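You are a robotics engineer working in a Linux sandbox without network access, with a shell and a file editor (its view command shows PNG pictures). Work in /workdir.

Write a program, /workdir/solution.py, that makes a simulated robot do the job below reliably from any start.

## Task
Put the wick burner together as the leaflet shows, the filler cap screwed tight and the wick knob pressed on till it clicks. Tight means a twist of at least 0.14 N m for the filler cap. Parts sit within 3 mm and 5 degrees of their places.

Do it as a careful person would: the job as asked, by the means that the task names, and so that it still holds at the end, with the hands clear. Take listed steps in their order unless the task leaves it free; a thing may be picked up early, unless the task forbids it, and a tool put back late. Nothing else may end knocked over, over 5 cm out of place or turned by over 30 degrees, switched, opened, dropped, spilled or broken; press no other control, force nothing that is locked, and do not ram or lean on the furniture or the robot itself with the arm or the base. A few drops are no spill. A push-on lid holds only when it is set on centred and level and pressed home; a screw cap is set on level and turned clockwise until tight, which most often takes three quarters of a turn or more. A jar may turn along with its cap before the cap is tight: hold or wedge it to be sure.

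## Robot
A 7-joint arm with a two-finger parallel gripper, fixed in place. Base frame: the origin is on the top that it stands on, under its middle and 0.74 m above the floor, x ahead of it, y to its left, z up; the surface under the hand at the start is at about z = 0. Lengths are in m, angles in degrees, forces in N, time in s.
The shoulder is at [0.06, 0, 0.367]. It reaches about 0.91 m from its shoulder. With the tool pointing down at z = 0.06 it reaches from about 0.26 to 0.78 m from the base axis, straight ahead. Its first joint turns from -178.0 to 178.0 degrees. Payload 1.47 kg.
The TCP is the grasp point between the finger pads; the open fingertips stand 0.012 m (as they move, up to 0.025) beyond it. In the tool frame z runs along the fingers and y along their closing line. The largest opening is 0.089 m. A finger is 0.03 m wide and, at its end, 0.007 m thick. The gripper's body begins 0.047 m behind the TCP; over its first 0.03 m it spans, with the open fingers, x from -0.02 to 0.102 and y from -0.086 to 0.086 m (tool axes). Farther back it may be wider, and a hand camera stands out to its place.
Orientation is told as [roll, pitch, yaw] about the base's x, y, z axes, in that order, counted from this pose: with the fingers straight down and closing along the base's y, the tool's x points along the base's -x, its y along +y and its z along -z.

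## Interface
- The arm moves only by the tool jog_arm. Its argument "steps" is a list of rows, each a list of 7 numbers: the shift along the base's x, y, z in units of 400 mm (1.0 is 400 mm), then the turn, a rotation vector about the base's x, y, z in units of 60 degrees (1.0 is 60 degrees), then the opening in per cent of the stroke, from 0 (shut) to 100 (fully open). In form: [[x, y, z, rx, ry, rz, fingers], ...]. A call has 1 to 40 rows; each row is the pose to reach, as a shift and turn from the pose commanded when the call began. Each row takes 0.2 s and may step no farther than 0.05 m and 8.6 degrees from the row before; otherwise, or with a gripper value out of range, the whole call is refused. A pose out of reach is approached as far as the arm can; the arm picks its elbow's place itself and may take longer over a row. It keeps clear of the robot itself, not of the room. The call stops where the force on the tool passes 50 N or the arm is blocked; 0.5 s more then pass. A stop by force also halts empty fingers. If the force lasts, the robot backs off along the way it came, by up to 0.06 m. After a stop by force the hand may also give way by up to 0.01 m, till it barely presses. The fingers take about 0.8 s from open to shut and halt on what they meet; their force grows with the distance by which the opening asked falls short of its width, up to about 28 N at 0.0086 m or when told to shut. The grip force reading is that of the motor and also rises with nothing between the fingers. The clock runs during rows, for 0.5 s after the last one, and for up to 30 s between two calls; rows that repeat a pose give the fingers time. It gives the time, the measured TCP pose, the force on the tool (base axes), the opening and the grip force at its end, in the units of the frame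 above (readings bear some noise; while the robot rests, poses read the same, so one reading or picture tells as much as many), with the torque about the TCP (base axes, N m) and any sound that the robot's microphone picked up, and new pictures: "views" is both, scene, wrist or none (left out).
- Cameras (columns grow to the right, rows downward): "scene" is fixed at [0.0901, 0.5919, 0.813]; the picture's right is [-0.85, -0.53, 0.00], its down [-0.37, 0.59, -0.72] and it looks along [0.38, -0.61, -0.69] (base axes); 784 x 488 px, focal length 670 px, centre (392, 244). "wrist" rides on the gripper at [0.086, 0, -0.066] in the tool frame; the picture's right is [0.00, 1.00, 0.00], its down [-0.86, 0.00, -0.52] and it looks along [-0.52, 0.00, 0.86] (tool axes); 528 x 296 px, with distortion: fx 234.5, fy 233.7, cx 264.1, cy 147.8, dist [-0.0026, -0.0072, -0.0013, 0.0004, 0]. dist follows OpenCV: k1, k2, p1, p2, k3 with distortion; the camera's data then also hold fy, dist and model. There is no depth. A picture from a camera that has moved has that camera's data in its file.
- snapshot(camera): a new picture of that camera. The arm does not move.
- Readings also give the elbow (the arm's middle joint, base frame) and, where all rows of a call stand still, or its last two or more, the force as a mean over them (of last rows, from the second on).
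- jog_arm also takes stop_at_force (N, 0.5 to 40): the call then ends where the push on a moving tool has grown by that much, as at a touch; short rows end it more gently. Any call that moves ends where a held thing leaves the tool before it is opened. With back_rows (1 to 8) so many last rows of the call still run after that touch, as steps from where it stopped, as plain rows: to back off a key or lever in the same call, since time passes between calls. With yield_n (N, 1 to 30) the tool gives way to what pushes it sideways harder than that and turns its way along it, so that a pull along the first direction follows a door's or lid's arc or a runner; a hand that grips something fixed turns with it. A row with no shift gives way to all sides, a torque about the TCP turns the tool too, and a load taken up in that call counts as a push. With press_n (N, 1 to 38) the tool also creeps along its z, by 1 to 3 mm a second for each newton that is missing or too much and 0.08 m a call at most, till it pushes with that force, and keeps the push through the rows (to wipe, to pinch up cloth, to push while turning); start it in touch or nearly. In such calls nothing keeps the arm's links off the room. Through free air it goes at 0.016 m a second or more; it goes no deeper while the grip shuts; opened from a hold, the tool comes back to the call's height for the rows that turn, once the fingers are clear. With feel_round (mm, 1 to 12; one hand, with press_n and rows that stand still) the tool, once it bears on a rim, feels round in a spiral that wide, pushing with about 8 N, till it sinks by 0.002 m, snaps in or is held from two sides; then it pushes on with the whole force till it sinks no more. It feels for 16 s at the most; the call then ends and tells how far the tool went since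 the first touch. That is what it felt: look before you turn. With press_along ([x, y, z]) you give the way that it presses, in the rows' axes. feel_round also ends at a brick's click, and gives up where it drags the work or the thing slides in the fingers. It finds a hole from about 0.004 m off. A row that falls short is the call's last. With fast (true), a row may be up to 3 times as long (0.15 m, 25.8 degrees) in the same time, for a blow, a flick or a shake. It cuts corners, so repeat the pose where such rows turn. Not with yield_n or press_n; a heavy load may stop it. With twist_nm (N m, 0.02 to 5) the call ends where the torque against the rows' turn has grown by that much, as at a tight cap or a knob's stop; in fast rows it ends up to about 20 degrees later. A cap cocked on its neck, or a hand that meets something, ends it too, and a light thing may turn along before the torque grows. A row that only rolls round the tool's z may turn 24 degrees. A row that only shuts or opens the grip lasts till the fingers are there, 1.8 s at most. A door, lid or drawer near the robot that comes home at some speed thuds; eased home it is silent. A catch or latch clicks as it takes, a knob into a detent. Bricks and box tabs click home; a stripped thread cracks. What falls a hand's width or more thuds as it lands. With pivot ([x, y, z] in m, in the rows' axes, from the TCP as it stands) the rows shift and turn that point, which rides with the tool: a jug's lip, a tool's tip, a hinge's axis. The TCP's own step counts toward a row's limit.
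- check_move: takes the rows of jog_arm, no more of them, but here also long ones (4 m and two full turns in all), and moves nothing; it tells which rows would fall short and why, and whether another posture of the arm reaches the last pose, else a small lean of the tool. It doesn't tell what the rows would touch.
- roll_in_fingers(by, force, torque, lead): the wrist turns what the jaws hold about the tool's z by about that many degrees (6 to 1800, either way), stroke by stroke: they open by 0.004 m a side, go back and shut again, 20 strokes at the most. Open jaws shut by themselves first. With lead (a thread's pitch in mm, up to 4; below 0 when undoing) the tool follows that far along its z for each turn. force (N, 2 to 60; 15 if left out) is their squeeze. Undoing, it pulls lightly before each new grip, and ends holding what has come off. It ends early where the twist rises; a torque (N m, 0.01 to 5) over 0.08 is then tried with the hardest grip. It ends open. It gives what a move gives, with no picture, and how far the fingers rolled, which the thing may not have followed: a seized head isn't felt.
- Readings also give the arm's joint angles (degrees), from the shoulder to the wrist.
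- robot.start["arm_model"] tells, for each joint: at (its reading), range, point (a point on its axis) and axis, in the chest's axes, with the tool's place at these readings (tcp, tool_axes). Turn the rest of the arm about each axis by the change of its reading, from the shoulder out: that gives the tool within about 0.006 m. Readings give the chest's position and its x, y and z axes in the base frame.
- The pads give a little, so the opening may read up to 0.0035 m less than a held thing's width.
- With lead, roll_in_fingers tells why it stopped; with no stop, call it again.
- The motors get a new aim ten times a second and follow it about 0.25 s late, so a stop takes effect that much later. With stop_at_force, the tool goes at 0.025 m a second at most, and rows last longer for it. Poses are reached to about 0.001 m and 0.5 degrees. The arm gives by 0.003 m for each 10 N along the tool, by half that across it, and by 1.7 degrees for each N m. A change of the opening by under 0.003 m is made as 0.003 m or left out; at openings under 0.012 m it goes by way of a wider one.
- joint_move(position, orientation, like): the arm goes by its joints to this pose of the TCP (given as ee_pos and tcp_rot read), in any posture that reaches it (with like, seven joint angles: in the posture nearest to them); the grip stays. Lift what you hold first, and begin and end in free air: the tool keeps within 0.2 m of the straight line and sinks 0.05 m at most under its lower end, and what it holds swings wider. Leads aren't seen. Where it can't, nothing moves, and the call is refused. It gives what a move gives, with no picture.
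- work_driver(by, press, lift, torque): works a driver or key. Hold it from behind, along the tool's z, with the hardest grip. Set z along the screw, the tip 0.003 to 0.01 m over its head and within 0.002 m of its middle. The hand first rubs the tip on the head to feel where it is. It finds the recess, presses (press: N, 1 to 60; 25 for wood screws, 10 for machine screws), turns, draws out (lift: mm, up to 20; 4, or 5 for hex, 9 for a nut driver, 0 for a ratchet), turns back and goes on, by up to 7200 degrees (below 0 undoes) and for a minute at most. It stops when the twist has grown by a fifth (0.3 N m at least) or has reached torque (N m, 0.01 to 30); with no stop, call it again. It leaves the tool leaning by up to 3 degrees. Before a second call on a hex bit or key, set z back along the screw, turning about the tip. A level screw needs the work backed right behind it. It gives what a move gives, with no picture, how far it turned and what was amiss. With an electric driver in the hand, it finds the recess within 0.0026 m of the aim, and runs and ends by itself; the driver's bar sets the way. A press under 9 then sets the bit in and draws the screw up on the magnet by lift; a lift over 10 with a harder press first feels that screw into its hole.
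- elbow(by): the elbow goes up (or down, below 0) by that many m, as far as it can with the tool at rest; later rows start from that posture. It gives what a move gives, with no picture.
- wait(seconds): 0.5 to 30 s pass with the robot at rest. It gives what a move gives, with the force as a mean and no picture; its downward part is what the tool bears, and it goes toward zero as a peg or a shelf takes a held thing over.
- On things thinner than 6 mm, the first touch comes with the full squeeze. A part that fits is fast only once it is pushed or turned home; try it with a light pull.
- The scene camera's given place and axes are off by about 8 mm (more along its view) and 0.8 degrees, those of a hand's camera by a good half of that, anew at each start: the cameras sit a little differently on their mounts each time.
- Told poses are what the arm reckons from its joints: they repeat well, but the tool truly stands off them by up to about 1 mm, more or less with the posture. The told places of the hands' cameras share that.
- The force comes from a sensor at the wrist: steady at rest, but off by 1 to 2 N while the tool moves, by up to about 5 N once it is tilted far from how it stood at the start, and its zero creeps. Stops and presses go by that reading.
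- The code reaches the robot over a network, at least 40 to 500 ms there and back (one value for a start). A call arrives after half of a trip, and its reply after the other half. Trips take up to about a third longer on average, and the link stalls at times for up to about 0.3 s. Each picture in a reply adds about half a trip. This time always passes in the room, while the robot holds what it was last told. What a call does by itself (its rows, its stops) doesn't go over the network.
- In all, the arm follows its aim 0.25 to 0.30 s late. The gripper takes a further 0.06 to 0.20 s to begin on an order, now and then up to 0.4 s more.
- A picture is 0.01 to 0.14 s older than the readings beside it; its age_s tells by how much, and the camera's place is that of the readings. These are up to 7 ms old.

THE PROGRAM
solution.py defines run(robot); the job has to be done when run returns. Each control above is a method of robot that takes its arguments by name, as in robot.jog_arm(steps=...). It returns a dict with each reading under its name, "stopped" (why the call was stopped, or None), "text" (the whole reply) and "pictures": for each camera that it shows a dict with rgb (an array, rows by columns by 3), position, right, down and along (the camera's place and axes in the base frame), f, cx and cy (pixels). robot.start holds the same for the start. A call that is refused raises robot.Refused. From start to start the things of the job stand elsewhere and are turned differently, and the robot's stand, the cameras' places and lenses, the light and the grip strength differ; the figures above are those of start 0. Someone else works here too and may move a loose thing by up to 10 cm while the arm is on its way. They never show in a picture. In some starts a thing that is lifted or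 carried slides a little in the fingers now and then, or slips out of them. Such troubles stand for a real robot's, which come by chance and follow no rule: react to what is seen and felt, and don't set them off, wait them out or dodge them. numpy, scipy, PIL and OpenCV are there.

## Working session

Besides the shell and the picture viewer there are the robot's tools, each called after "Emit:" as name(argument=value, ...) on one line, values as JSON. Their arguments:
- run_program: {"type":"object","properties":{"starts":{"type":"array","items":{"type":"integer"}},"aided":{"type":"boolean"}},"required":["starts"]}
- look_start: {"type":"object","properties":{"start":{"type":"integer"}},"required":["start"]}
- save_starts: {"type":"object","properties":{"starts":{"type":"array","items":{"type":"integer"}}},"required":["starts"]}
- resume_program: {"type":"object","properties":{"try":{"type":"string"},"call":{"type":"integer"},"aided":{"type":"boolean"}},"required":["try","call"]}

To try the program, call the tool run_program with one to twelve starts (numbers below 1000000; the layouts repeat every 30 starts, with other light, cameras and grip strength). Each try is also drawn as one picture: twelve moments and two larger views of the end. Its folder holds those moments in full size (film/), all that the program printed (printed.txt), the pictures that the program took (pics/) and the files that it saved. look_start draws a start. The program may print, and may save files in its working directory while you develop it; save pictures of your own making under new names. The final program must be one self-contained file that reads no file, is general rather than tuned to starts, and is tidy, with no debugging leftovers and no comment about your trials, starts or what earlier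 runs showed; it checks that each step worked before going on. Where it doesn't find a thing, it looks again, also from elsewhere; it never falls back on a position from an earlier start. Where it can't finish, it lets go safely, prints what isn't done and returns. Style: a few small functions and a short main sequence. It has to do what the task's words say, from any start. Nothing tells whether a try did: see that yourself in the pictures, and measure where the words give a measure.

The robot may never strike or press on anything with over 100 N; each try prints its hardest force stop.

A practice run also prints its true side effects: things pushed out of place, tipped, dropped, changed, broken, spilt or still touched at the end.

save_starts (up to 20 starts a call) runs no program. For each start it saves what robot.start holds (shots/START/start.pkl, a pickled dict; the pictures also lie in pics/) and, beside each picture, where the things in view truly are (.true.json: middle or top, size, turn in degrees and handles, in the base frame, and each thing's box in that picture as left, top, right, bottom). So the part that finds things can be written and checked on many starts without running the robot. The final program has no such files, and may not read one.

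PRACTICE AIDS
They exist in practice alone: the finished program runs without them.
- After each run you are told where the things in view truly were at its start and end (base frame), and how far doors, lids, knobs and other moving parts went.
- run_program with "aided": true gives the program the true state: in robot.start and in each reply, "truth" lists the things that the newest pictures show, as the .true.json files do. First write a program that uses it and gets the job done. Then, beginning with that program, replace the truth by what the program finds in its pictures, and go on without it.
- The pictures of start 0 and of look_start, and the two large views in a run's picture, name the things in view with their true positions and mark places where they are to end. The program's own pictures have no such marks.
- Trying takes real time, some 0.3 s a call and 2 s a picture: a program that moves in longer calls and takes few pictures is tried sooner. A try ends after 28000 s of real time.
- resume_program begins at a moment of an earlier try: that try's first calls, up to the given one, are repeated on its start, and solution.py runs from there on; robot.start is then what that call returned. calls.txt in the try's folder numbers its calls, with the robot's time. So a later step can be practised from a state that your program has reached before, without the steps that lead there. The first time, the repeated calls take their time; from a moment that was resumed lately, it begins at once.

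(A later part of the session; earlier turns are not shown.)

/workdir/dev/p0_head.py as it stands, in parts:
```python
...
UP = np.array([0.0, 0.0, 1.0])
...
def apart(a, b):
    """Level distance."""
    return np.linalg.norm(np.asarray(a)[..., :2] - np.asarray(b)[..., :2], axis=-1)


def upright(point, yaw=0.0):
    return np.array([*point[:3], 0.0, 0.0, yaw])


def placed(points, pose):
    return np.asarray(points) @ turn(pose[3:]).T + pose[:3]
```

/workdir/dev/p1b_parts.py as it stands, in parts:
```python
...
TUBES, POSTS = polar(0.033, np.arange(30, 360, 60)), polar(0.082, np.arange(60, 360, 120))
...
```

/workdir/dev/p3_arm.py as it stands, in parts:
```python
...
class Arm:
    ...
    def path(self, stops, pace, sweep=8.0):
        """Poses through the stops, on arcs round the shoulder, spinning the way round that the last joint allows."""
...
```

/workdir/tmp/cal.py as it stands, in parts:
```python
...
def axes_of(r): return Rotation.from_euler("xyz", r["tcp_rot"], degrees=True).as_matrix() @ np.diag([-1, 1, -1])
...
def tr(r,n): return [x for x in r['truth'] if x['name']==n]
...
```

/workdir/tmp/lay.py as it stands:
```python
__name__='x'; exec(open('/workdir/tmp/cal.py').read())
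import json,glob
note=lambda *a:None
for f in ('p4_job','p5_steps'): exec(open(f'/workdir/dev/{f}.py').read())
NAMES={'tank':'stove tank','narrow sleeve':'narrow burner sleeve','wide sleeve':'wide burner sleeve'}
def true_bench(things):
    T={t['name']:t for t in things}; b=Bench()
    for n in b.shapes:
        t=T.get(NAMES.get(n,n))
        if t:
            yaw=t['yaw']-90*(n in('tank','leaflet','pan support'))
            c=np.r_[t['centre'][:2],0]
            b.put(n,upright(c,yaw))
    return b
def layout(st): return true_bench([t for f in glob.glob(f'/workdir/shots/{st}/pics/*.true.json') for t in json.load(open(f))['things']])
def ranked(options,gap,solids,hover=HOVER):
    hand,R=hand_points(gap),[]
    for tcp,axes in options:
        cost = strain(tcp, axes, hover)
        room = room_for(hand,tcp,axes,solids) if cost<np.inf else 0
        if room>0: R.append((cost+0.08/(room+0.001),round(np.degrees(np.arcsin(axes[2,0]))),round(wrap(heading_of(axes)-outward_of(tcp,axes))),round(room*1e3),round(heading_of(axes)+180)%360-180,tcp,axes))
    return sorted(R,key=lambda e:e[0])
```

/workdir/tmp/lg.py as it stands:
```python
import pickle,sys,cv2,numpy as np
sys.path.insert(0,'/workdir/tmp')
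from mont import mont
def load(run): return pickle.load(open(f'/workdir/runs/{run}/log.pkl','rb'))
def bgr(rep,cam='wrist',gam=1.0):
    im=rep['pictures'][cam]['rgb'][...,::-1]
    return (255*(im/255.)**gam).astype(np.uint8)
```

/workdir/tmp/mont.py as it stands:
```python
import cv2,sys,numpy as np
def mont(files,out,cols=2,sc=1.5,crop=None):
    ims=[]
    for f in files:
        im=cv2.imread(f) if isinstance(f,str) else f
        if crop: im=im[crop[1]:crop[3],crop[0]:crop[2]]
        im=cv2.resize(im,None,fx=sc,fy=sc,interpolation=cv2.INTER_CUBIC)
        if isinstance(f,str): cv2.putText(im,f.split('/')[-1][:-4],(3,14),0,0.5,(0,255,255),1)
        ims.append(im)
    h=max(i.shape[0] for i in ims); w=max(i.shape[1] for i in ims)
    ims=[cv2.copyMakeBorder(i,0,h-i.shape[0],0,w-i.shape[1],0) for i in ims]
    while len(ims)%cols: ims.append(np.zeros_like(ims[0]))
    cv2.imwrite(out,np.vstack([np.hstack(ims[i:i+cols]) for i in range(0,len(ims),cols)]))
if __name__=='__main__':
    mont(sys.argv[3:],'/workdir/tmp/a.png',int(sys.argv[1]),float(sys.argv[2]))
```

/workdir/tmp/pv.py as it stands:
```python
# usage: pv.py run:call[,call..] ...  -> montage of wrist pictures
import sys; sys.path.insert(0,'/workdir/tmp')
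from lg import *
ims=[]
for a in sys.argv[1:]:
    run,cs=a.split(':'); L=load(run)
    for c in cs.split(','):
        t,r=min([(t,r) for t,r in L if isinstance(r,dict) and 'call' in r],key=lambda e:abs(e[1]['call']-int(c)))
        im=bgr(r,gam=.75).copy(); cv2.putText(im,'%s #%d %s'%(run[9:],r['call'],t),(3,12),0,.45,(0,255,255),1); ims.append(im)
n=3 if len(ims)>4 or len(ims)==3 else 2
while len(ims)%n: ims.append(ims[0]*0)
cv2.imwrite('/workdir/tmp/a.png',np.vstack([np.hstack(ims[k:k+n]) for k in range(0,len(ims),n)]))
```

View /workdir/tmp/a.png

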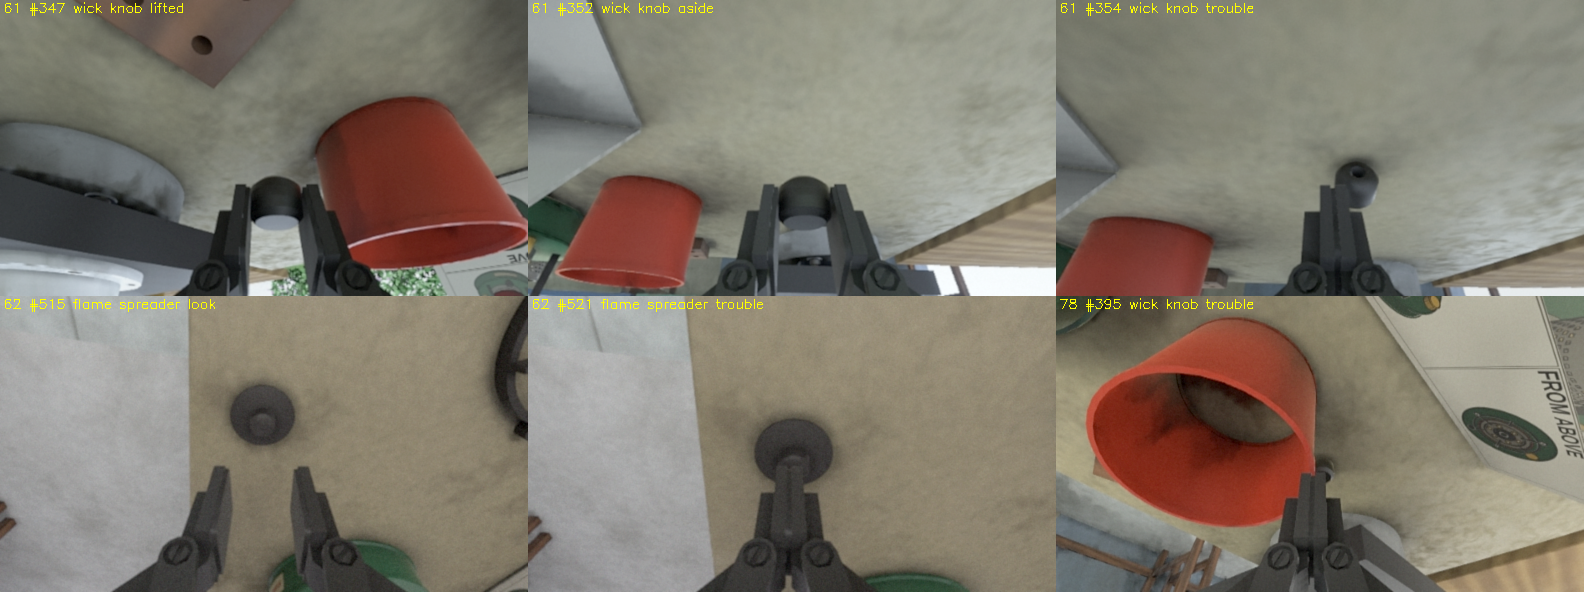

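```bash
cd /workdir && echo 89; awk '/===== wick 3/,/cpu/' runs/025_start89/notes.txt | grep -v "by grip" | head -34 | cut -c1-190; echo 78;  awk '/===== wick 6/,/===== fill/' runs/025_start78/notes.txt | grep -E "TROUBLE|chose|!|wick 6 (look|trou)" | head -14 | cut -c1-190
```

```text
89
#139 t268 ===== wick 3
#142 t273 chose #0 of 21 twist -7 lean 0 room 20.0 posture [-25. 146.  59.] [-53. -25.   2. 146.   1.  59.   6.]
#143 t273 wick holder above 0.45 [ 0.224 -0.188  0.   ] true-est [-1.5  0.9  0. ] tilt 0 yaw 124.0 [  0.    0.  123.9] 
#145 t277 chose #0 of 76 twist 2 lean -15 room 3.0 posture [ 11. 165.  20.] [-45. -12.   3. 166.   0.  41.  -2.]
#146 t277 wick 3 look 0.60 [ 0.218 -0.148  0.004] true-est [-0.3  1.5  0. ] tilt 0 yaw 124.0 [ 0.  0. -0.] 
#149 t282 gap 0.0133 [-0.2, -0.2, 0.5]
#155 t291 chose #0 of 11 twist 0 lean 0 room 20.0 posture [ 16. 102.  62.] [-54.  16.  -5. 102.   1.  62.  -1.]
#156 t291 tank above 0.65 [ 0.301 -0.394  0.   ] true-est [-1.2  0.9  0. ] tilt 0 yaw 132.0 [ 0.   0.  41.6] 
#159 t297 chose #0 of 5 twist 116 lean -15 room 3.3 posture [ 19. 140.  20.] [ -55.    3.   -3.  138.  -23.   34. -101.]
#160 t297 tank hover 0.65 [ 0.301 -0.395  0.   ] true-est [-0.7  1.8  0. ] tilt 0 yaw 132.0 [ 0.   0.  41.7] 
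#162 t299 tank close 0.63 [ 0.3   -0.395  0.   ] true-est [-0.5  1.5  0. ] tilt 0 yaw 132.0 [ 0.   0.  41.8] 
#164 t303    ! ["stopped in row 7: the force on the tool changed by as much as was asked; the commanded pose now lies on the row's line, as far along as the tool got"]
#164 t303 foot above seat 18.8 [0.0, -0.4, 0.2]
#165 t306    ! ['the tool went since the first touch: [-0.0005, 0.0008, -0.0183]', 'stopped in row 3: it sank and bears again, or is held from two sides; the commanded pose is now the measur
#165 t306 after feeling 0.3
#170 t310 wick 3 done 0.58 off 0.8 [ 0.268 -0.402  0.06 ] true-est [-0.8  0.9  0. ] tilt 0 yaw -134.0 [  0.    0.  101.7] 
#170 t310 ===== wick 4
#174 t318 chose #0 of 21 twist -7 lean 0 room 20.0 posture [-25. 146.  59.] [-60. -26.   8. 147.   4.  59.   4.]
#175 t318 wick holder above 0.47 [ 0.224 -0.188  0.   ] true-est [-1.4  0.6  0. ] tilt 0 yaw 124.0 [  0.    0.  124.5] 
#177 t322 chose #0 of 120 twist 12 lean -8 room 3.0 posture [ 15. 158.  15.] [-57.  -5.   4. 160.  -3.  33. -10.]
#178 t322 wick 4 look 0.64 [ 0.229 -0.228  0.004] true-est [0.3 1.  0. ] tilt 0 yaw 124.0 [  0.    0.  -13.4] 
#180 t324    ! ["stopped in row 2: the force on the tool changed by as much as was asked; the commanded pose now lies on the row's line, as far along as the tool got"]
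#180 t324 TROUBLE wick 4 the fingers do not get round it
#181 t324 wick 4 trouble [ 0.229 -0.228  0.004] true-est [0.3 1.  0. ] tilt 0 yaw 124.0 [  0.    0.  -13.4] 
#185 t333 chose #0 of 21 twist 38 lean 0 room 20.0 posture [-30. 150.  60.] [-42. -30.   4. 150.   3.  60. -40.]
#186 t333 wick holder above 0.38 [ 0.224 -0.188  0.   ] true-est [-1.1  1.2  0. ] tilt 0 yaw 124.0 [  0.   0. -56.] 
#188 t337 chose #0 of 74 twist 11 lean -8 room 3.0 posture [  9. 171.   8.] [-25. -18. -21. 172. -15.  34.  -1.]
#189 t337 wick 4 look 0.12 [ 0.223 -0.147  0.004] true-est [-34.6 -21.1   0. ] tilt 0 yaw 124.0 [0. 0. 0.] 
#189 t337 TROUBLE wick 4 it is not where it was
#190 t337 wick 4 trouble [ 0.219 -0.148  0.004] true-est [-30.9 -19.7   0. ] tilt 0 yaw 124.0 [0. 0. 0.] 
#195 t348 chose #0 of 21 twist -54 lean 0 room 20.0 posture [-35. 153.  62.] [-68. -35.   3. 153.   2.  62.  52.]
#196 t348 wick holder above 0.52 [ 0.225 -0.19   0.   ] true-est [-2.1  2.6  0. ] tilt 0 yaw 124.0 [  0.   0. -56.] 
#197 t348    ? row 9 (row 9: the arm would meet the robot's body; short by 0.057 m and 0.0 degrees; another
#200 t355 chose #1 of 77 twist -152 lean 8 room 3.0 posture [  9. 171.   8.] [-77. -23.  46. 172.  24.  34. 134.]
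78
#215 t435 chose #0 of 20 twist 8 lean 0 room 20.0 posture [-30. 150.  60.] [  9. -30.   1. 150.   0.  60.  -8.]
#218 t439 chose #0 of 40 twist -0 lean -15 room 3.0 posture [  9. 168.  18.] [  2. -16.  -2. 170.  -1.  41.   1.]
#219 t439 wick 6 look 0.60 [0.257 0.001 0.004] true-est [-0.1 -0.1  0. ] tilt 0 yaw -165.0 [ 0.   0.  12.5] 
#221 t444    ! ["stopped in row 10: the force on the tool changed by as much as was asked; the commanded pose now lies on the row's line, as far along as the tool got"]
#221 t444 TROUBLE wick 6 the fingers do not get round it
#222 t444 wick 6 trouble [0.257 0.001 0.004] true-est [-0.1 -0.1  0. ] tilt 0 yaw -165.0 [ 0.   0.  12.5] 
#226 t454 chose #0 of 20 twist -37 lean 0 room 20.0 posture [-35. 153.  62.] [ -7. -35.   1. 153.   0.  62.  36.]
#229 t459 chose #0 of 41 twist -0 lean -15 room 3.0 posture [  9. 168.  18.] [  5. -16.  -6. 170.  -2.  42.   1.]
#230 t459 wick 6 look 0.60 [0.257 0.001 0.004] true-est [-0.5 -0.4  0. ] tilt 0 yaw -165.0 [0.  0.  0.2] 
#232 t463    ! ["stopped in row 8: the force on the tool changed by as much as was asked; the commanded pose now lies on the row's line, as far along as the tool got"]
#232 t463 TROUBLE wick 6 the fingers do not get round it
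#233 t463 wick 6 trouble [0.257 0.001 0.004] true-est [-0.5 -0.4  0. ] tilt 0 yaw -165.0 [0.  0.  0.2] 
#237 t475 chose #0 of 20 twist 54 lean 0 room 20.0 posture [-40. 156.  64.] [ 26. -40.  -2. 156.  -1.  64. -52.]
#242 t486 chose #0 of 41 twist -151 lean 16 room 3.0 posture [  9. 170.  17.] [-24. -21.  38. 171.   7.  40. 144.]
```

```bash
cd /workdir && grep -E "^#(179|180|182) " runs/025_start89/moves.txt | cut -c1-200; grep -E "^#(220|221|223|231|232) " runs/025_start78/moves.txt | cut -c1-200; echo 77; awk '/===== wick knob/,/===== narrow/' runs/025_start77/notes.txt | grep -E "TROUBLE|chose|!|knob (look|trou)|aside at" | cut -c1-170; python tmp/pv.py 025_start89:181 025_start78:222 025_start77:$(grep -m1 "knob trouble" runs/025_start77/notes.txt | cut -d' ' -f1 | tr -d '#')
```

```text
#179 jog_ t=323 [0.2325, -0.2285, 0.0868] [0.8, -7.5, 127.6] F [3.9, 2.9, 1.2] T [-0.24, 0.19, 0.45] gap 0.0241 0.0 J [-56.4, 5.8, 3.3, 159.6, -3.2, 22.1, 2.3]  
#180 jog_ t=324 [0.2327, -0.229, 0.0862] [0.7, -7.4, 127.6] F [1.6, 2.1, 2.0] T [-0.25, 0.01, 0.26] gap 0.0241 0.1 J [-56.2, 6.0, 3.1, 159.6, -3.0, 21.9, 2.2] {'stop_at_force': 4} ["stopped in row 2: 
#182 jog_ t=327 [0.2306, -0.2295, 0.146] [0.1, -8.1, 126.6] F [-0.2, -0.3, 0.4] T [0.02, -0.03, -0.01] gap 0.0241 0.0 J [-56.1, -7.6, 2.9, 159.0, 0.5, 36.7, -0.3]  
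#220 jog_ t=441 [0.2612, 0.0023, 0.0865] [-0.2, -15.0, -167.7] F [-0.3, -0.1, -0.6] T [0.02, -0.01, 0.01] gap 0.024 0.1 J [2.9, -2.3, -1.0, 169.7, -5.5, 27.6, -5.1]  
#221 jog_ t=444 [0.2609, 0.0025, 0.0578] [0.5, -14.7, -167.6] F [-0.3, -0.1, -0.5] T [0.01, -0.01, 0.01] gap 0.024 0.1 J [3.2, 6.8, -1.8, 169.0, -9.6, 18.8, -1.6] {'stop_at_force': 4} ["stopped in row
#223 jog_ t=446 [0.2608, 0.0022, 0.1179] [0.3, -14.7, -167.5] F [-0.5, -0.1, -0.5] T [0.01, -0.04, 0.0] gap 0.024 0.0 J [3.4, -12.3, -0.9, 170.4, -5.0, 36.5, -5.6]  
#231 jog_ t=461 [0.2611, 0.0014, 0.0866] [0.1, -15.1, -180.0] F [-0.6, -0.2, -0.4] T [0.04, -0.07, 0.0] gap 0.024 0.0 J [5.9, -2.3, -5.7, 169.5, -0.5, 27.9, 0.7]  
#232 jog_ t=463 [0.2606, 0.0017, 0.0618] [0.2, -14.9, 180.0] F [-1.3, 0.4, 1.1] T [-0.07, -0.09, -0.04] gap 0.024 0.1 J [6.2, 5.7, -5.1, 168.9, 1.6, 20.4, -0.5] {'stop_at_force': 4} ["stopped in row 8
77
#337 t586 chose #0 of 14 twist -7 lean 0 room 20.0 posture [-67. 168.  80.] [-21. -68.  -6. 168.  -6.  80.  13.]
#340 t589 chose #0 of 21 twist -2 lean 0 room 20.0 posture [-26. 147.  59.] [-17. -27. -16. 147.  -8.  59.   8.]
#343 t593 chose #0 of 287 twist 2 lean -8 room 20.0 posture [ -6. 168.  26.] [-26. -27. -24. 165. -14.  49.   9.]
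#353 t606 chose #0 of 194 twist -0 lean -8 room 20.0 posture [  6. 152.  29.] [-42. -12. -49. 150. -12.  47.  10.]
#353 t606 aside at [ 0.1206 -0.3244  0.      0.      0.     40.    ]
#356 t616    ! ["stopped in row 28: the force on the tool changed by as much as was asked; the commanded pose now lies on the row's line, as far along as the tool got"]
#362 t629 chose #0 of 14 twist 25 lean 0 room 20.0 posture [-72. 169.  83.] [  6. -72.  -5. 169.  -5.  83. -20.]
#366 t635 chose #0 of 9 twist -1 lean -34 room 18.0 posture [ 18. 169.  27.] [-10.  -2. -13. 164.   0.  52.   1.]
#367 t635 wick knob look 0.51 [ 0.148 -0.036  0.   ] true-est [ 1.2 -0.4  0. ] tilt 0 yaw -177.0 [ 0.   0.  76.2] 
#369 t638    ! ["out of reach, approached as far as the arm can: row 9 (row 9: the arm would meet the robot's body; short by 0.006 m and 0.0 degrees)"]
#369 t638 TROUBLE wick knob the fingers do not get round it
#370 t638 wick knob trouble [ 0.148 -0.036  0.   ] true-est [ 1.2 -0.4  0. ] tilt 0 yaw -177.0 [ 0.   0.  76.2] 
#376 t652 chose #0 of 14 twist -39 lean 0 room 20.0 posture [-79. 171.  88.] [-22. -85. -22. 169. -22.  96.  69.]
#380 t658 chose #0 of 11 twist -2 lean -28 room 18.1 posture [ 15. 174.  19.] [ 34. -20. -66. 169. -24.  51.  19.]
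#381 t658 wick knob look 0.53 [ 0.148 -0.035  0.   ] true-est [ 1.3 -1.   0. ] tilt 0 yaw -177.0 [ 0.   0.  73.9] 
#383 t662    ! ["out of reach, approached as far as the arm can: row 10 (row 10: the arm would meet the robot's body; short by 0.005 m and 0.0 degrees)"]
#383 t662 TROUBLE wick knob the fingers do not get round it
#384 t662 wick knob trouble [ 0.148 -0.035  0.   ] true-est [ 1.3 -1.   0. ] tilt 0 yaw -177.0 [ 0.   0.  73.9] 
#391 t675 chose #1 of 14 twist -7 lean 0 room 20.0 posture [-67. 168.  80.] [-20. -68.  -7. 168.  -6.  80.  14.]
#394 t679 chose #0 of 9 twist -1 lean -34 room 18.0 posture [ 18. 169.  27.] [-11.  -2. -12. 164.   0.  52.   1.]
#395 t679 wick knob look 0.53 [ 0.149 -0.036  0.   ] true-est [-0.  -0.4  0. ] tilt 0 yaw -177.0 [ 0.   0.  80.7] 
#405 t698 chose #1 of 153 twist 1 lean -34 room 17.4 posture [ 40. 116.  59.] [ 13.  35.   7. 106.  -4.  73.   2.]
#405 t698 aside at [  0.4012   0.1148   0.       0.       0.     120.    ]
#408 t708    ! ["stopped in row 29: the force on the tool changed by as much as was asked; the commanded pose now lies on the row's line, as far along as the tool got"]
#414 t719 chose #0 of 23 twist 5 lean 0 room 20.0 posture [ -3. 126.  57.] [ 10.  -3.   9. 126.   0.  57.  -6.]
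#417 t724 chose #0 of 208 twist 39 lean 0 room 18.4 posture [ 26. 149.   6.] [ 13.   8.   6. 151.  -2.  20. -37.]
#418 t724 wick knob look 0.49 [0.404 0.116 0.   ] true-est [0.1 0.4 0. ] tilt 0 yaw -138.0 [  0.    0.  117.7] 
#427 t737 chose #0 of 11 twist 0 lean 0 room 20.0 posture [ 11. 109.  60.] [ -2.  11.  -3. 108.   1.  61.  -0.]
#430 t742 chose #0 of 27 twist 70 lean -0 room 12.9 posture [ 22. 135.  23.] [  2.   8.   4. 134.  -1.  38. -69.]
#435 t749    ! ["stopped in row 16: the force on the tool changed by as much as was asked; the commanded pose now lies on the row's line, as far along as the tool got"]
#441 t756    ! ["stopped in row 7: the force on the tool changed by as much as was asked; the commanded pose now lies on the row's line, as far along as the tool got"]
#452 t767    ! ['heard: snap']
```

View /workdir/tmp/a.png

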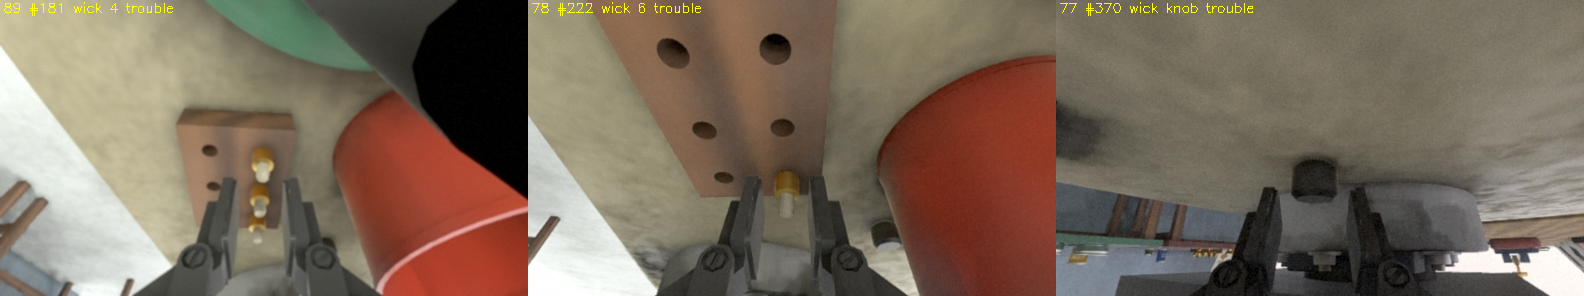

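```bash
cd /workdir && cat > tmp/q1.py <<'EOF'
exec(open('/workdir/tmp/lay.py').read())
b=layout(29); L=load('025_start89'); r=[r for t,r in L if isinstance(r,dict) and r.get('call')==181][0]
t=tr(r,'stove tank')[0]; print(t['centre'],t['yaw']); ax=axes_of(r); tcp=np.array(r['ee_pos'])
for tank in (b.tank,upright([*t['centre'][:2],0],t['yaw']-90)):
  for p in placed(POSTS,tank):
    if apart(p,tcp)<.15: print([((p+z*UP-tcp)@ax).round(3) for z in (.13,.15,.172)])
EOF
python tmp/q1.py; echo 82; awk '/===== filler/,/cpu/' runs/025_start82/notes.txt | grep -v "by grip" | sed -n '8,26p' | cut -c1-170; N=$(grep -m1 TROUBLE runs/025_start82/notes.txt | cut -d' ' -f1 | tr -d '#'); grep -E "^#($((N-3))|$((N-2))|$((N-1))|$N|$((N+2))) " runs/025_start82/moves.txt | cut -c1-260; echo 70; awk '/===== filler/,/cpu/' runs/025_start70/notes.txt | head -12 | cut -c1-170;  python tmp/pv.py 025_start82:$((N+1)) 025_start70:$(grep -m1 "cap look" runs/025_start70/notes.txt | cut -d' ' -f1 | tr -d '#'),$(grep -m1 "cap trouble" runs/025_start70/notes.txt | cut -d' ' -f1 | tr -d '#')
```

```text
[0.296, -0.394, 0.086] 134.0
[array([ 0.091,  0.012, -0.056]), array([ 0.088,  0.012, -0.076]), array([ 0.085,  0.013, -0.097])]
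[array([ 0.088,  0.018, -0.055]), array([ 0.085,  0.019, -0.075]), array([ 0.082,  0.019, -0.097])]
82
#254 t496    ? row 4 (row 4: the arm is stretched; short by 0.028 m and 31.0 degrees; another posture of th
#255 t496    ? row 4, 5 (row 4: the arm is stretched; short by 0.005 m and 7.0 degrees; another posture of 
#256 t496    ? row 3 (row 3: the arm is stretched; short by 0.023 m and 21.0 degrees; another posture of th
#257 t496    ? row 4, 5 (row 4: the arm is stretched; short by 0.005 m and 8.0 degrees; another posture of 
#258 t496    ? row 3 (row 3: the arm is stretched; short by 0.026 m and 21.0 degrees; another posture of th
#259 t496    ? row 4, 5 (row 4: the arm is stretched; short by 0.004 m and 5.0 degrees; another posture of 
#260 t496    ? row 3 (row 3: the arm is stretched; short by 0.027 m and 19.0 degrees; another posture of th
#261 t496    ? row 4, 5 (row 4: the arm is stretched; short by 0.003 m and 6.0 degrees; another posture of 
#262 t496    ? row 3 (row 3: the arm is stretched; short by 0.024 m and 14.0 degrees; another posture of th
#263 t496    ? row 5, 6, 7, 8 (row 5: the arm is stretched; short by 0.006 m and 11.0 degrees; another post
#264 t496    ? row 2 (row 2: the arm is stretched; short by 0.028 m and 13.0 degrees; another posture of th
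#265 t496    ? row 5, 6, 7, 8 (row 5: the arm is stretched; short by 0.007 m and 16.0 degrees; another post
#266 t496    ? row 2 (row 2: the arm is stretched; short by 0.029 m and 11.0 degrees; another posture of th
#267 t496    ? row 5, 6, 7, 8 (row 5: the arm is stretched; short by 0.006 m and 13.0 degrees; another post
#268 t496    ? row 2 (row 2: the arm is stretched; short by 0.029 m and 7.0 degrees; another posture of the
#269 t496    ? row 5, 6, 7, 8 (row 5: the arm is stretched; short by 0.004 m and 7.0 degrees; another postu
#270 t496    ? row 2 (row 2: the arm is stretched; short by 0.027 m and 3.0 degrees; another posture of the
#271 t496    ? row 2 (row 2: the arm is stretched; short by 0.029 m and 0.0 degrees; another posture of the
#272 t496    ? row 2 (row 2: the arm is stretched; short by 0.029 m and 3.0 degrees; another posture of the
#322 jog_ t=622 [0.3558, 0.24, 0.0861] [0.5, 0.1, -142.7] F [-0.1, -2.9, -0.6] T [-0.05, -0.2, 0.05] gap 0.0296 27.3 J [73.4, 18.1, -29.7, 146.2, 25.5, 19.7, -16.5]  
#323 jog_ t=624 [0.3558, 0.2399, 0.086] [0.6, 0.1, -144.9] F [-0.1, -2.8, -0.9] T [-0.09, -0.24, 0.06] gap 0.0296 28.3 J [73.9, 18.2, -30.1, 146.2, 25.8, 19.7, -14.5]  
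#324 jog_ t=625 [0.3559, 0.2398, 0.086] [0.6, 0.1, -146.7] F [-0.1, -3.2, -1.1] T [-0.05, -0.24, 0.06] gap 0.0296 28.3 J [74.3, 18.3, -30.5, 146.2, 26.0, 19.7, -12.8]  
#325 jog_ t=626 [0.3559, 0.24, 0.0867] [0.4, 0.1, -146.6] F [0.0, -0.4, -0.6] T [0.05, -0.03, 0.0] gap 0.0344 1.6 J [74.0, 18.1, -30.3, 146.2, 26.1, 19.9, -13.2]  ['stops so far: 1, the hardest at 50 N', 'stopped in row 1: the force on the tool passed its limi
#327 jog_ t=629 [0.3554, 0.2393, 0.1458] [0.7, 0.4, -146.7] F [-1.4, 0.0, -1.3] T [-0.01, -0.22, -0.01] gap 0.0368 0.1 J [81.9, 5.0, -41.8, 147.7, 5.5, 28.4, 2.1]  ['stops so far: 1, the hardest at 50 N']
70
#238 t403 ===== filler cap
#242 t414 chose #0 of 3 twist -13 lean 30 room 20.0 posture [39. 78. 34.] [ 8. 39. -6. 78. -4. 34. 15.]
#243 t414 filler cap above 0.75 [0.888 0.026 0.   ] true-est [1.  0.9 0. ] tilt 0 yaw -179.0 [ 0.   0.  83.4] 
#245 t418 chose #0 of 8 twist 2 lean 35 room 14.6 posture [87. 40. 19.] [ 0. 60.  2. 77. -0.  8. -3.]
#246 t418 filler cap look 0.72 [0.888 0.027 0.   ] true-est [0.8 0.  0. ] tilt 0 yaw -179.0 [ 0.   0.  79.9] 
#249 t424 gap 0.0 [-0.8, -0.3, -0.6]
#250 t425 TROUBLE filler cap the grip missed
#251 t425 filler cap trouble [0.888 0.027 0.   ] true-est [ 72.8 -38.    0. ] tilt 0 yaw 179.0 [ 0.   0.  79.9] 
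#256 t437 chose #0 of 3 twist -13 lean 30 room 20.0 posture [39. 78. 34.] [ 8. 40. -6. 77. -4. 34. 15.]
#257 t437 filler cap above 0.79 [ 0.96  -0.012  0.   ] true-est [1.5 0.6 0. ] tilt 0 yaw 179.0 [ 0.   0.  77.7] 
#259 t441 chose #0 of 3 twist 5 lean 30 room 20.0 posture [36. 84. 31.] [-12.  36.  -0.  84.   4.  31.  -7.]
#260 t441 pan support above 0.56 [ 0.86  -0.156  0.   ] true-est [ 1.7 -6.8  0. ] tilt 0 yaw -178.0 [ 0.   0.  91.6] 
```

View /workdir/tmp/a.png

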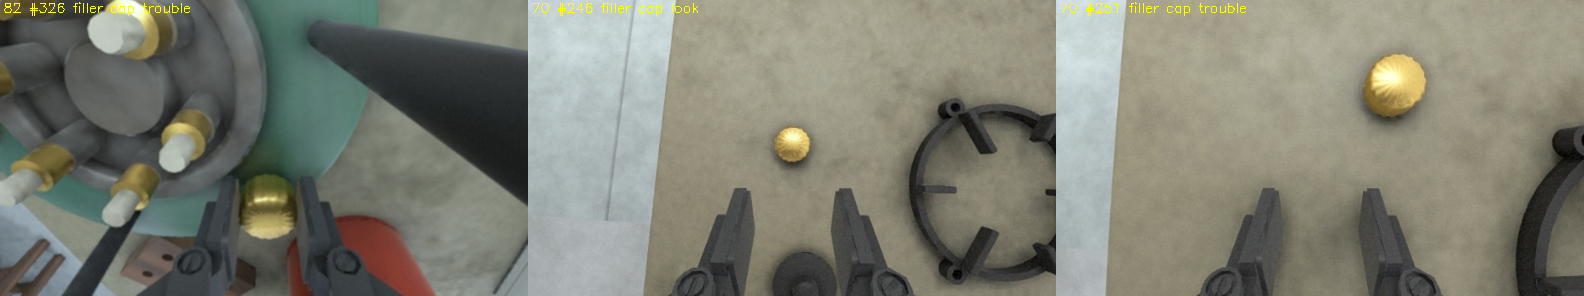

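```bash
cd /workdir && awk '/===== filler/,/TROUBLE/' runs/025_start82/notes.txt | grep -v -E "by grip| \? " | tail -16 | cut -c1-150;  grep -E "^#(31[0-9]|32[01]) " runs/025_start82/moves.txt | cut -c1-235; for s in 76 87 67; do echo $s; awk '/===== pan/,/cpu/' runs/025_start$s/notes.txt | grep -E "tank (hover|above)|by sight|foot above|after feel|TROUBLE" | cut -c1-150; done
```

```text
#292 t538 chose #0 of 24 twist -147 lean 8 room 8.0 posture [ 17. 142.  28.] [ 37.   3.   4. 141.  -7.  43. 152.]
#293 t538 tank hover 0.46 [0.375 0.323 0.   ] true-est [ 0.5 -0.3  0. ] tilt 0 yaw -135.0 [  0.    0.  135.5] 
#295 t541 tank close 0.26 [0.374 0.323 0.   ] true-est [ 0.5 -0.1  0. ] tilt 0 yaw -135.0 [  0.    0.  135.6] 
#297 t546    ! ["stopped in row 7: the force on the tool changed by as much as was asked; the commanded pose now lies on the row's line, as far along 
#297 t546 foot above seat 5.0 [-0.8, 0.1, -1.2]
#298 t564    ! ['the tool went since the first touch: [-0.0024, -0.0022, -0.0015]']
#298 t564 after feeling -1.6
#301 t568 sector 65.0 -10.0
#319 t617    ! ['stopped in row 10: the torque grew by the amount asked; the commanded pose is now the measured one']
#320 t619 twist 41 0.110
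#321 t620 twist 39 0.100
#322 t622 twist 37 0.110
#323 t624 twist 35 0.120
#324 t625 twist 33 0.120
#325 t626    ! ['stops so far: 1, the hardest at 50 N', 'stopped in row 1: the force on the tool passed its limit at 50 N (the readings are from after
#325 t626 TROUBLE filler cap stopped in row 1: the force on the tool passed its limit at 50 N (the readings are from after the stop); the commanded po
#310 jog_ t=594 [0.3502, 0.2403, 0.0859] [-0.1, 0.2, -68.7] F [-8.0, -2.9, 1.0] T [-0.04, 0.0, 0.01] gap 0.0296 28.2 J [65.9, 16.4, -22.8, 147.3, 20.6, 18.6, -87.0]  
#311 jog_ t=597 [0.3535, 0.2393, 0.0856] [0.1, 0.0, -144.2] F [-2.8, -5.6, 3.3] T [0.12, -0.07, 0.03] gap 0.0296 27.4 J [79.2, 19.4, -34.7, 146.1, 32.0, 20.8, -20.0] {'twist_nm': 0.15, 'press_n': 4} 
#312 jog_ t=599 [0.353, 0.2387, 0.0854] [0.1, -0.1, -144.1] F [-2.6, -2.8, -0.9] T [0.0, -0.22, 0.05] gap 0.0368 0.0 J [79.2, 19.3, -34.7, 146.1, 31.8, 20.8, -20.1]  
#313 jog_ t=602 [0.354, 0.2397, 0.0854] [0.4, 0.0, -69.9] F [-0.3, -4.7, -1.6] T [-0.17, -0.17, -0.19] gap 0.0376 2.4 J [62.5, 16.3, -20.1, 147.3, 17.8, 17.8, -84.0]  
#314 jog_ t=604 [0.35, 0.2411, 0.0853] [-0.1, 0.2, -69.5] F [-7.0, -2.7, 0.4] T [-0.12, 0.03, 0.0] gap 0.03 27.8 J [62.3, 16.1, -19.6, 147.4, 18.1, 18.1, -84.3]  
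#315 jog_ t=607 [0.3541, 0.2399, 0.0847] [0.2, -0.2, -144.1] F [-0.9, -7.2, 2.9] T [0.14, 0.04, 0.04] gap 0.0296 27.8 J [76.0, 18.9, -31.9, 146.0, 28.9, 20.3, -17.8] {'twist_nm': 0.15, 'press_n': 4} 
#316 jog_ t=609 [0.3537, 0.2389, 0.0844] [0.3, -0.3, -143.9] F [-1.5, -2.8, -1.3] T [-0.04, -0.16, 0.02] gap 0.0368 0.1 J [75.9, 18.9, -31.9, 146.1, 28.7, 20.4, -17.9]  
#317 jog_ t=612 [0.3537, 0.2404, 0.0865] [0.1, 0.2, -69.9] F [-0.9, -5.5, 1.3] T [-0.1, -0.15, -0.15] gap 0.0372 0.4 J [59.9, 15.9, -17.8, 147.2, 16.0, 18.1, -82.7]  
#318 jog_ t=614 [0.3493, 0.2431, 0.0864] [-0.1, 0.1, -69.3] F [-8.7, -1.1, 1.6] T [-0.16, -0.19, -0.06] gap 0.0296 28.1 J [60.3, 15.8, -17.6, 147.4, 15.7, 18.2, -82.4]  
#319 jog_ t=617 [0.3556, 0.2403, 0.0861] [0.4, 0.0, -137.1] F [-0.8, -3.3, 0.7] T [0.01, -0.17, 0.0] gap 0.0296 28.4 J [72.2, 17.9, -28.7, 146.3, 24.8, 19.5, -21.7] {'twist_nm': 0.15, 'press_n': 4} ['stopped in row 10: the torque grew 
#320 jog_ t=619 [0.3556, 0.2402, 0.0861] [0.4, 0.1, -139.0] F [0.3, -3.3, -1.1] T [-0.05, -0.21, 0.05] gap 0.0296 27.9 J [72.6, 18.0, -29.0, 146.3, 25.0, 19.6, -19.9]  
#321 jog_ t=620 [0.3557, 0.2401, 0.0861] [0.5, 0.0, -140.9] F [0.3, -3.2, -1.0] T [-0.01, -0.18, 0.04] gap 0.0296 28.0 J [73.0, 18.1, -29.4, 146.2, 25.2, 19.7, -18.1]  
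76
#561 t960 pan support lifted by sight [ 0.696 -0.234  0.081] true-est [-1.8 -5.8 -0. ] tilt 0 yaw 167.0 [ 0.2 -0.6 77.1] 
#564 t964 tank above 0.43 [ 0.421 -0.183  0.   ] true-est [ 77.3 120.2   0. ] tilt 0 yaw 177.0 [ 0.   0.  87.2] 
#567 t969 pan support hover by sight [ 0.42  -0.183  0.252] true-est [-0.2 -6.1 -0.8] tilt 1 yaw 177.0 [ 0.  -0.1 87.5] 
#567 t969 tank hover 0.03 [ 0.418 -0.183  0.   ] true-est [ 80.1 119.6   0. ] tilt 0 yaw 177.0 [ 0.   0.  86.1] 
#567 t969 TROUBLE pan support the tank is not where it was
#572 t974 tank above 0.41 [ 0.496 -0.063  0.   ] true-est [1.6 0.1 0. ] tilt 0 yaw 177.0 [ 0.  0. 87.] 
#575 t977 pan support hover by sight [ 0.495 -0.063  0.252] true-est [-0.2 -6.1 -0.2] tilt 0 yaw 177.0 [ 0.3  0.3 87.4] 
#575 t977 tank hover 0.37 [ 0.497 -0.063  0.   ] true-est [0.8 0.2 0. ] tilt 0 yaw 177.0 [ 0.   0.  86.7] 
#577 t980 pan support close by sight [ 0.497 -0.063  0.187] true-est [ 0.1 -6.7 -0.8] tilt 1 yaw 176.0 [ 0.  -0.1 86.8] 
#579 t986 foot above seat -0.5 [0.4, 0.6, -2.2]
#580 t986 pan support seated by sight [ 0.498 -0.063  0.16 ] true-est [ 0.2 -6.8  0.3] tilt 0 yaw 176.0 [ 0.6 -0.2 86.6] 
87
#575 t1019 pan support lifted by sight [ 0.737 -0.044  0.08 ] true-est [-3.5 -7.  -0.7] tilt 0 yaw 157.0 [-0.2 -0.4 67.5] 
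#579 t1026 tank above 0.60 [ 0.433 -0.067  0.   ] true-est [ 61.3 125.8   0. ] tilt 0 yaw -176.0 [ 0.   0.  93.5] 
#582 t1031 pan support hover by sight [ 0.432 -0.066  0.252] true-est [ 0.7 -7.6 -0.7] tilt 0 yaw -177.0 [ 0.4  0.2 93.8] 
#582 t1031 tank hover 0.06 [ 0.429 -0.069  0.   ] true-est [ 64.7 127.9   0. ] tilt 0 yaw -176.0 [ 0.  0. 93.] 
#582 t1031 TROUBLE pan support the tank is not where it was
#587 t1037 tank above 0.35 [0.494 0.05  0.   ] true-est [0.2 9.  0. ] tilt 0 yaw -176.0 [ 0.   0.  89.5] 
#590 t1041 pan support hover by sight [0.495 0.05  0.251] true-est [ 5.4  4.3 -0.4] tilt 0 yaw -61.0 [  -0.1    0.1 -150.7] 
#590 t1041 tank hover 0.33 [0.494 0.054 0.   ] true-est [-0.4  5.2  0. ] tilt 0 yaw -176.0 [ 0.   0.  89.8] 
#592 t1044 pan support close by sight [0.495 0.054 0.188] true-est [ 5.   4.  -0.5] tilt 0 yaw -60.0 [  -0.1    0.4 -150. ] 
#594 t1048 foot above seat 11.1 [-0.6, -0.4, -1.5]
#595 t1057 after feeling 4.3
#596 t1057 pan support seated by sight [0.489 0.049 0.164] true-est [  7.7   7.4 -18.4] tilt 9 yaw -62.0 [  -8.9   -5.8 -149.2] 
#596 t1057 TROUBLE pan support it does not go down to its seat
#601 t1063 tank above 0.47 [0.495 0.059 0.   ] true-est [-0.6  0.1  0. ] tilt 0 yaw -176.0 [ 0.   0.  93.7] 
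#605 t1070 pan support hover by sight [0.496 0.059 0.253] true-est [ 0.9 -7.2 -3.6] tilt 2 yaw -180.0 [ 2.1  0.2 90.5] 
#605 t1070 tank hover 0.39 [0.494 0.059 0.   ] true-est [-0.2 -0.5  0. ] tilt 0 yaw -176.0 [ 0.   0.  93.9] 
#607 t1072 pan support close by sight [0.494 0.06  0.186] true-est [ 0.6 -7.8 -0.3] tilt 0 yaw -176.0 [ 0.   0.1 93.9] 
#609 t1079 foot above seat 0.0 [0.1, -0.3, -1.8]
#610 t1079 pan support seated by sight [0.495 0.06  0.16 ] true-est [ 0.4 -7.8  0.2] tilt 0 yaw -176.0 [ 0.2 -0.1 93.9] 
67
#589 t1296 pan support lifted by sight [ 0.722 -0.176  0.078] true-est [ 2.3 -5.4 -0.3] tilt 0 yaw -157.0 [  0.1   0.1 112.1] 
#592 t1302 tank above 0.37 [ 0.502 -0.041  0.   ] true-est [4.5 0.3 0. ] tilt 0 yaw -172.0 [  0.    0.  102.2] 
#595 t1307 pan support hover by sight [ 0.501 -0.041  0.251] true-est [ 2.  -5.6  0.4] tilt 0 yaw -167.0 [  0.7   0.2 102.1] 
#595 t1307 tank hover 0.21 [ 0.506 -0.043  0.   ] true-est [0.4 1.8 0. ] tilt 0 yaw -172.0 [  0.    0.  101.4] 
#595 t1307 TROUBLE pan support the tank is not where it was
#600 t1316 tank above 0.42 [ 0.505 -0.041  0.   ] true-est [0.7 0.3 0. ] tilt 0 yaw -172.0 [ 0.   0.  97.3] 
#603 t1320 pan support hover by sight [ 0.506 -0.041  0.252] true-est [ 6.2  3.7 -1.9] tilt 1 yaw -53.0 [   0.8    0.8 -142.9] 
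#603 t1320 tank hover 0.52 [ 0.506 -0.041  0.   ] true-est [-0.1  0.4  0. ] tilt 0 yaw -172.0 [ 0.   0.  97.1] 
#605 t1324 pan support close by sight [ 0.506 -0.041  0.188] true-est [ 5.8  4.5 -0.6] tilt 0 yaw -52.0 [  -0.1    0.2 -142.8] 
#607 t1332 foot above seat -0.1 [-1.0, -0.5, -1.0]
#608 t1332 pan support seated by sight [ 0.507 -0.042  0.16 ] true-est [5.5 4.7 0.5] tilt 0 yaw -52.0 [  -0.5   -0.6 -143. ] 
```

```bash
cd /workdir && cat > tmp/q2.py <<'EOF'
# when did a thing move: q2.py run name
import sys; sys.path.insert(0,'/workdir/tmp')
from lg import *
L=load(sys.argv[1]); last=None
for t,r in L:
    if isinstance(r,dict) and r.get('truth'):
        for x in r['truth']:
            if x['name']==sys.argv[2]:
                k=(x['centre'],x['yaw'],x['tilt'])
                if k!=last: print(r.get('call'),t,k,'(last seen',n,')' if last else '') if last else print(k)
                last=k; n=r.get('call')
EOF
python tmp/q2.py 025_start78 leaflet; awk '/===== wick knob/,/===== narrow/' runs/025_start78/notes.txt | grep -E "TROUBLE|chose|aside at|check|above" | cut -c1-150 | head -30; grep -h "leaflet" runs/025_*/notes.txt | cut -c1-120
```

```text
([0.271, -0.335, 0.133], -175.0, 0)
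419 wind shield aside ([0.272, -0.339, 0.133], -177.0, 0) (last seen 415 )
#386 t762 chose #0 of 20 twist -11 lean 0 room 20.0 posture [-25. 147.  59.] [-29. -25.  -2. 147.  -1.  59.  12.]
#387 t762 wind shield above 0.78 [ 0.282 -0.118  0.   ] true-est [0.1 1.  0. ] tilt 0 yaw -177.0 [ 0.  0. 92.] 
#387 t762 check wick knob 0.42 [0.0003 0.0297 0.     0.     0.     0.0001]
#389 t767 chose #0 of 294 twist 3 lean -8 room 20.0 posture [ -5. 167.  26.] [-33. -24.  -9. 164.  -5.  48.   1.]
#394 t775 TROUBLE wick knob it slipped out of the fingers
#400 t790 chose #0 of 14 twist 8 lean 0 room 20.0 posture [-66. 167.  79.] [-24. -85. -37. 164. -38.  99.  38.]
#401 t790 wick knob above 0.43 [ 0.173 -0.108  0.   ] true-est [-0.  -2.1  0. ] tilt 0 yaw 147.0 [ 0.   0.  92.3] 
#405 t796 chose #0 of 20 twist 35 lean 0 room 20.0 posture [-29. 149.  60.] [ 45. -50. -53. 146. -39.  74.  -0.]
#406 t796 wind shield above 0.81 [ 0.285 -0.114  0.   ] true-est [-0.2 -1.4  0. ] tilt 0 yaw -178.0 [ 0.   0.  95.2] 
#406 t796 check wick knob 0.48 [-0.1158 -0.0249  0.      0.      0.      0.    ]
#408 t802 chose #0 of 289 twist -2 lean 0 room 20.0 posture [ -8. 174.  15.] [ 30. -45. -52. 169. -45.  52.  34.]
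#418 t820 chose #0 of 93 twist 1 lean 0 room 20.0 posture [52. 77. 51.] [ 120.  -56. -132.   73.  -42.   68.   19.]
#418 t820 aside at [ 0.5936 -0.3884  0.      0.      0.     80.    ]
#421 t830 foot above seat 0.5 [-0.9, 0.1, -1.9]
#429 t851 chose #0 of 17 twist -25 lean 0 room 20.0 posture [-59. 165.  74.] [ -26. -101.  -45.  158.  -50.  116.   88.]
#430 t851 wick knob above 0.40 [ 0.173 -0.109  0.   ] true-est [ 0.3 -0.7  0. ] tilt 0 yaw 147.0 [ 0.   0.  92.8] 
#433 t858 chose #0 of 43 twist -2 lean -22 room 18.2 posture [ 15. 168.  19.] [ 31. -84. -92. 158. -71.  95.  56.]
#443 t879 chose #0 of 157 twist 1 lean -22 room 16.0 posture [ 35. 122.  45.] [ 136.  -73. -101.  111.  -63.   91.   41.]
#443 t879 aside at [  0.431    0.1202   0.       0.       0.     160.    ]
#446 t890 foot above seat -0.0 [-1.4, 0.3, 0.3]
#453 t906 chose #0 of 24 twist 0 lean 0 room 20.0 posture [  2. 119.  58.] [  4.   2.  14. 119.  -1.  58.   1.]
#454 t906 wick knob above 0.67 [0.433 0.121 0.   ] true-est [ 1.6 -0.5  0. ] tilt 0 yaw -147.0 [  0.    0.  161.8] 
#456 t911 chose #0 of 241 twist 44 lean 0 room 18.4 posture [ 28. 143.   9.] [  6.  13.  11. 145.  -5.  23. -40.]
#466 t928 chose #0 of 11 twist 0 lean 0 room 20.0 posture [ 14. 105.  61.] [-10.  14.  -2. 105.   1.  61.  -0.]
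#467 t928 tank above 0.64 [ 0.502 -0.094  0.   ] true-est [ 0.6 -1.   0. ] tilt 0 yaw 180.0 [ 0.   0.  90.1] 
#469 t933 chose #0 of 26 twist -79 lean 0 room 13.0 posture [ 22. 135.  23.] [ -1.   9.  -0. 134.   0.  38.  78.]
#474 t942 foot above seat 0.6 [-1.3, 0.3, 0.2]
#29 t59 leaflet 0.54 [ 0.461 -0.419  0.   ] true-est [3.1 1.2 0. ] tilt 0 yaw 179.0 [ 0.   0.  88.3] (old)
#29 t57 leaflet 0.59 [ 0.483 -0.396  0.   ] true-est [1.8 1.4 0. ] tilt 0 yaw 170.0 [ 0.   0.  79.8] (old)
#29 t70 leaflet 0.56 [ 0.357 -0.375  0.   ] true-est [4.9 0.1 0. ] tilt 0 yaw 173.0 [ 0.   0.  82.1] (old)
#29 t59 leaflet 0.54 [ 0.361 -0.382  0.   ] true-est [-0.2  1.5  0. ] tilt 0 yaw 173.0 [ 0.   0.  83.3] (old)
#30 t58 leaflet 0.50 [ 0.341 -0.353  0.   ] true-est [3.  1.2 0. ] tilt 0 yaw 178.0 [ 0.   0.  88.2] (old)
#29 t60 leaflet 0.55 [ 0.463 -0.386  0.   ] true-est [2.5 4.2 0. ] tilt 0 yaw -176.0 [ 0.  0. 94.] (old)
#30 t59 leaflet 0.52 [ 0.396 -0.411  0.   ] true-est [-1.   2.9  0. ] tilt 0 yaw 180.0 [ 0.   0.  91.3] (old)
#29 t55 leaflet 0.51 [ 0.434 -0.401  0.   ] true-est [ 4.  -1.1  0. ] tilt 0 yaw -171.0 [ 0.   0.  98.5] (old)
#30 t67 leaflet 0.51 [ 0.271 -0.335  0.   ] true-est [-0.1  0.2  0. ] tilt 0 yaw -175.0 [ 0.   0.  94.5] (old)
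#29 t65 leaflet 0.50 [ 0.549 -0.057  0.   ] true-est [-5.5  3.1  0. ] tilt 0 yaw -138.0 [  0.    0.  131.8] (old)
#30 t64 leaflet 0.51 [ 0.463 -0.243  0.   ] true-est [-1.4  1.   0. ] tilt 0 yaw -178.0 [ 0.   0.  93.1] (old)
#29 t54 leaflet 0.51 [-0.054 -0.42   0.   ] true-est [ 0.8 -2.   0. ] tilt 0 yaw 138.0 [ 0.  0. 48.] (old)
```

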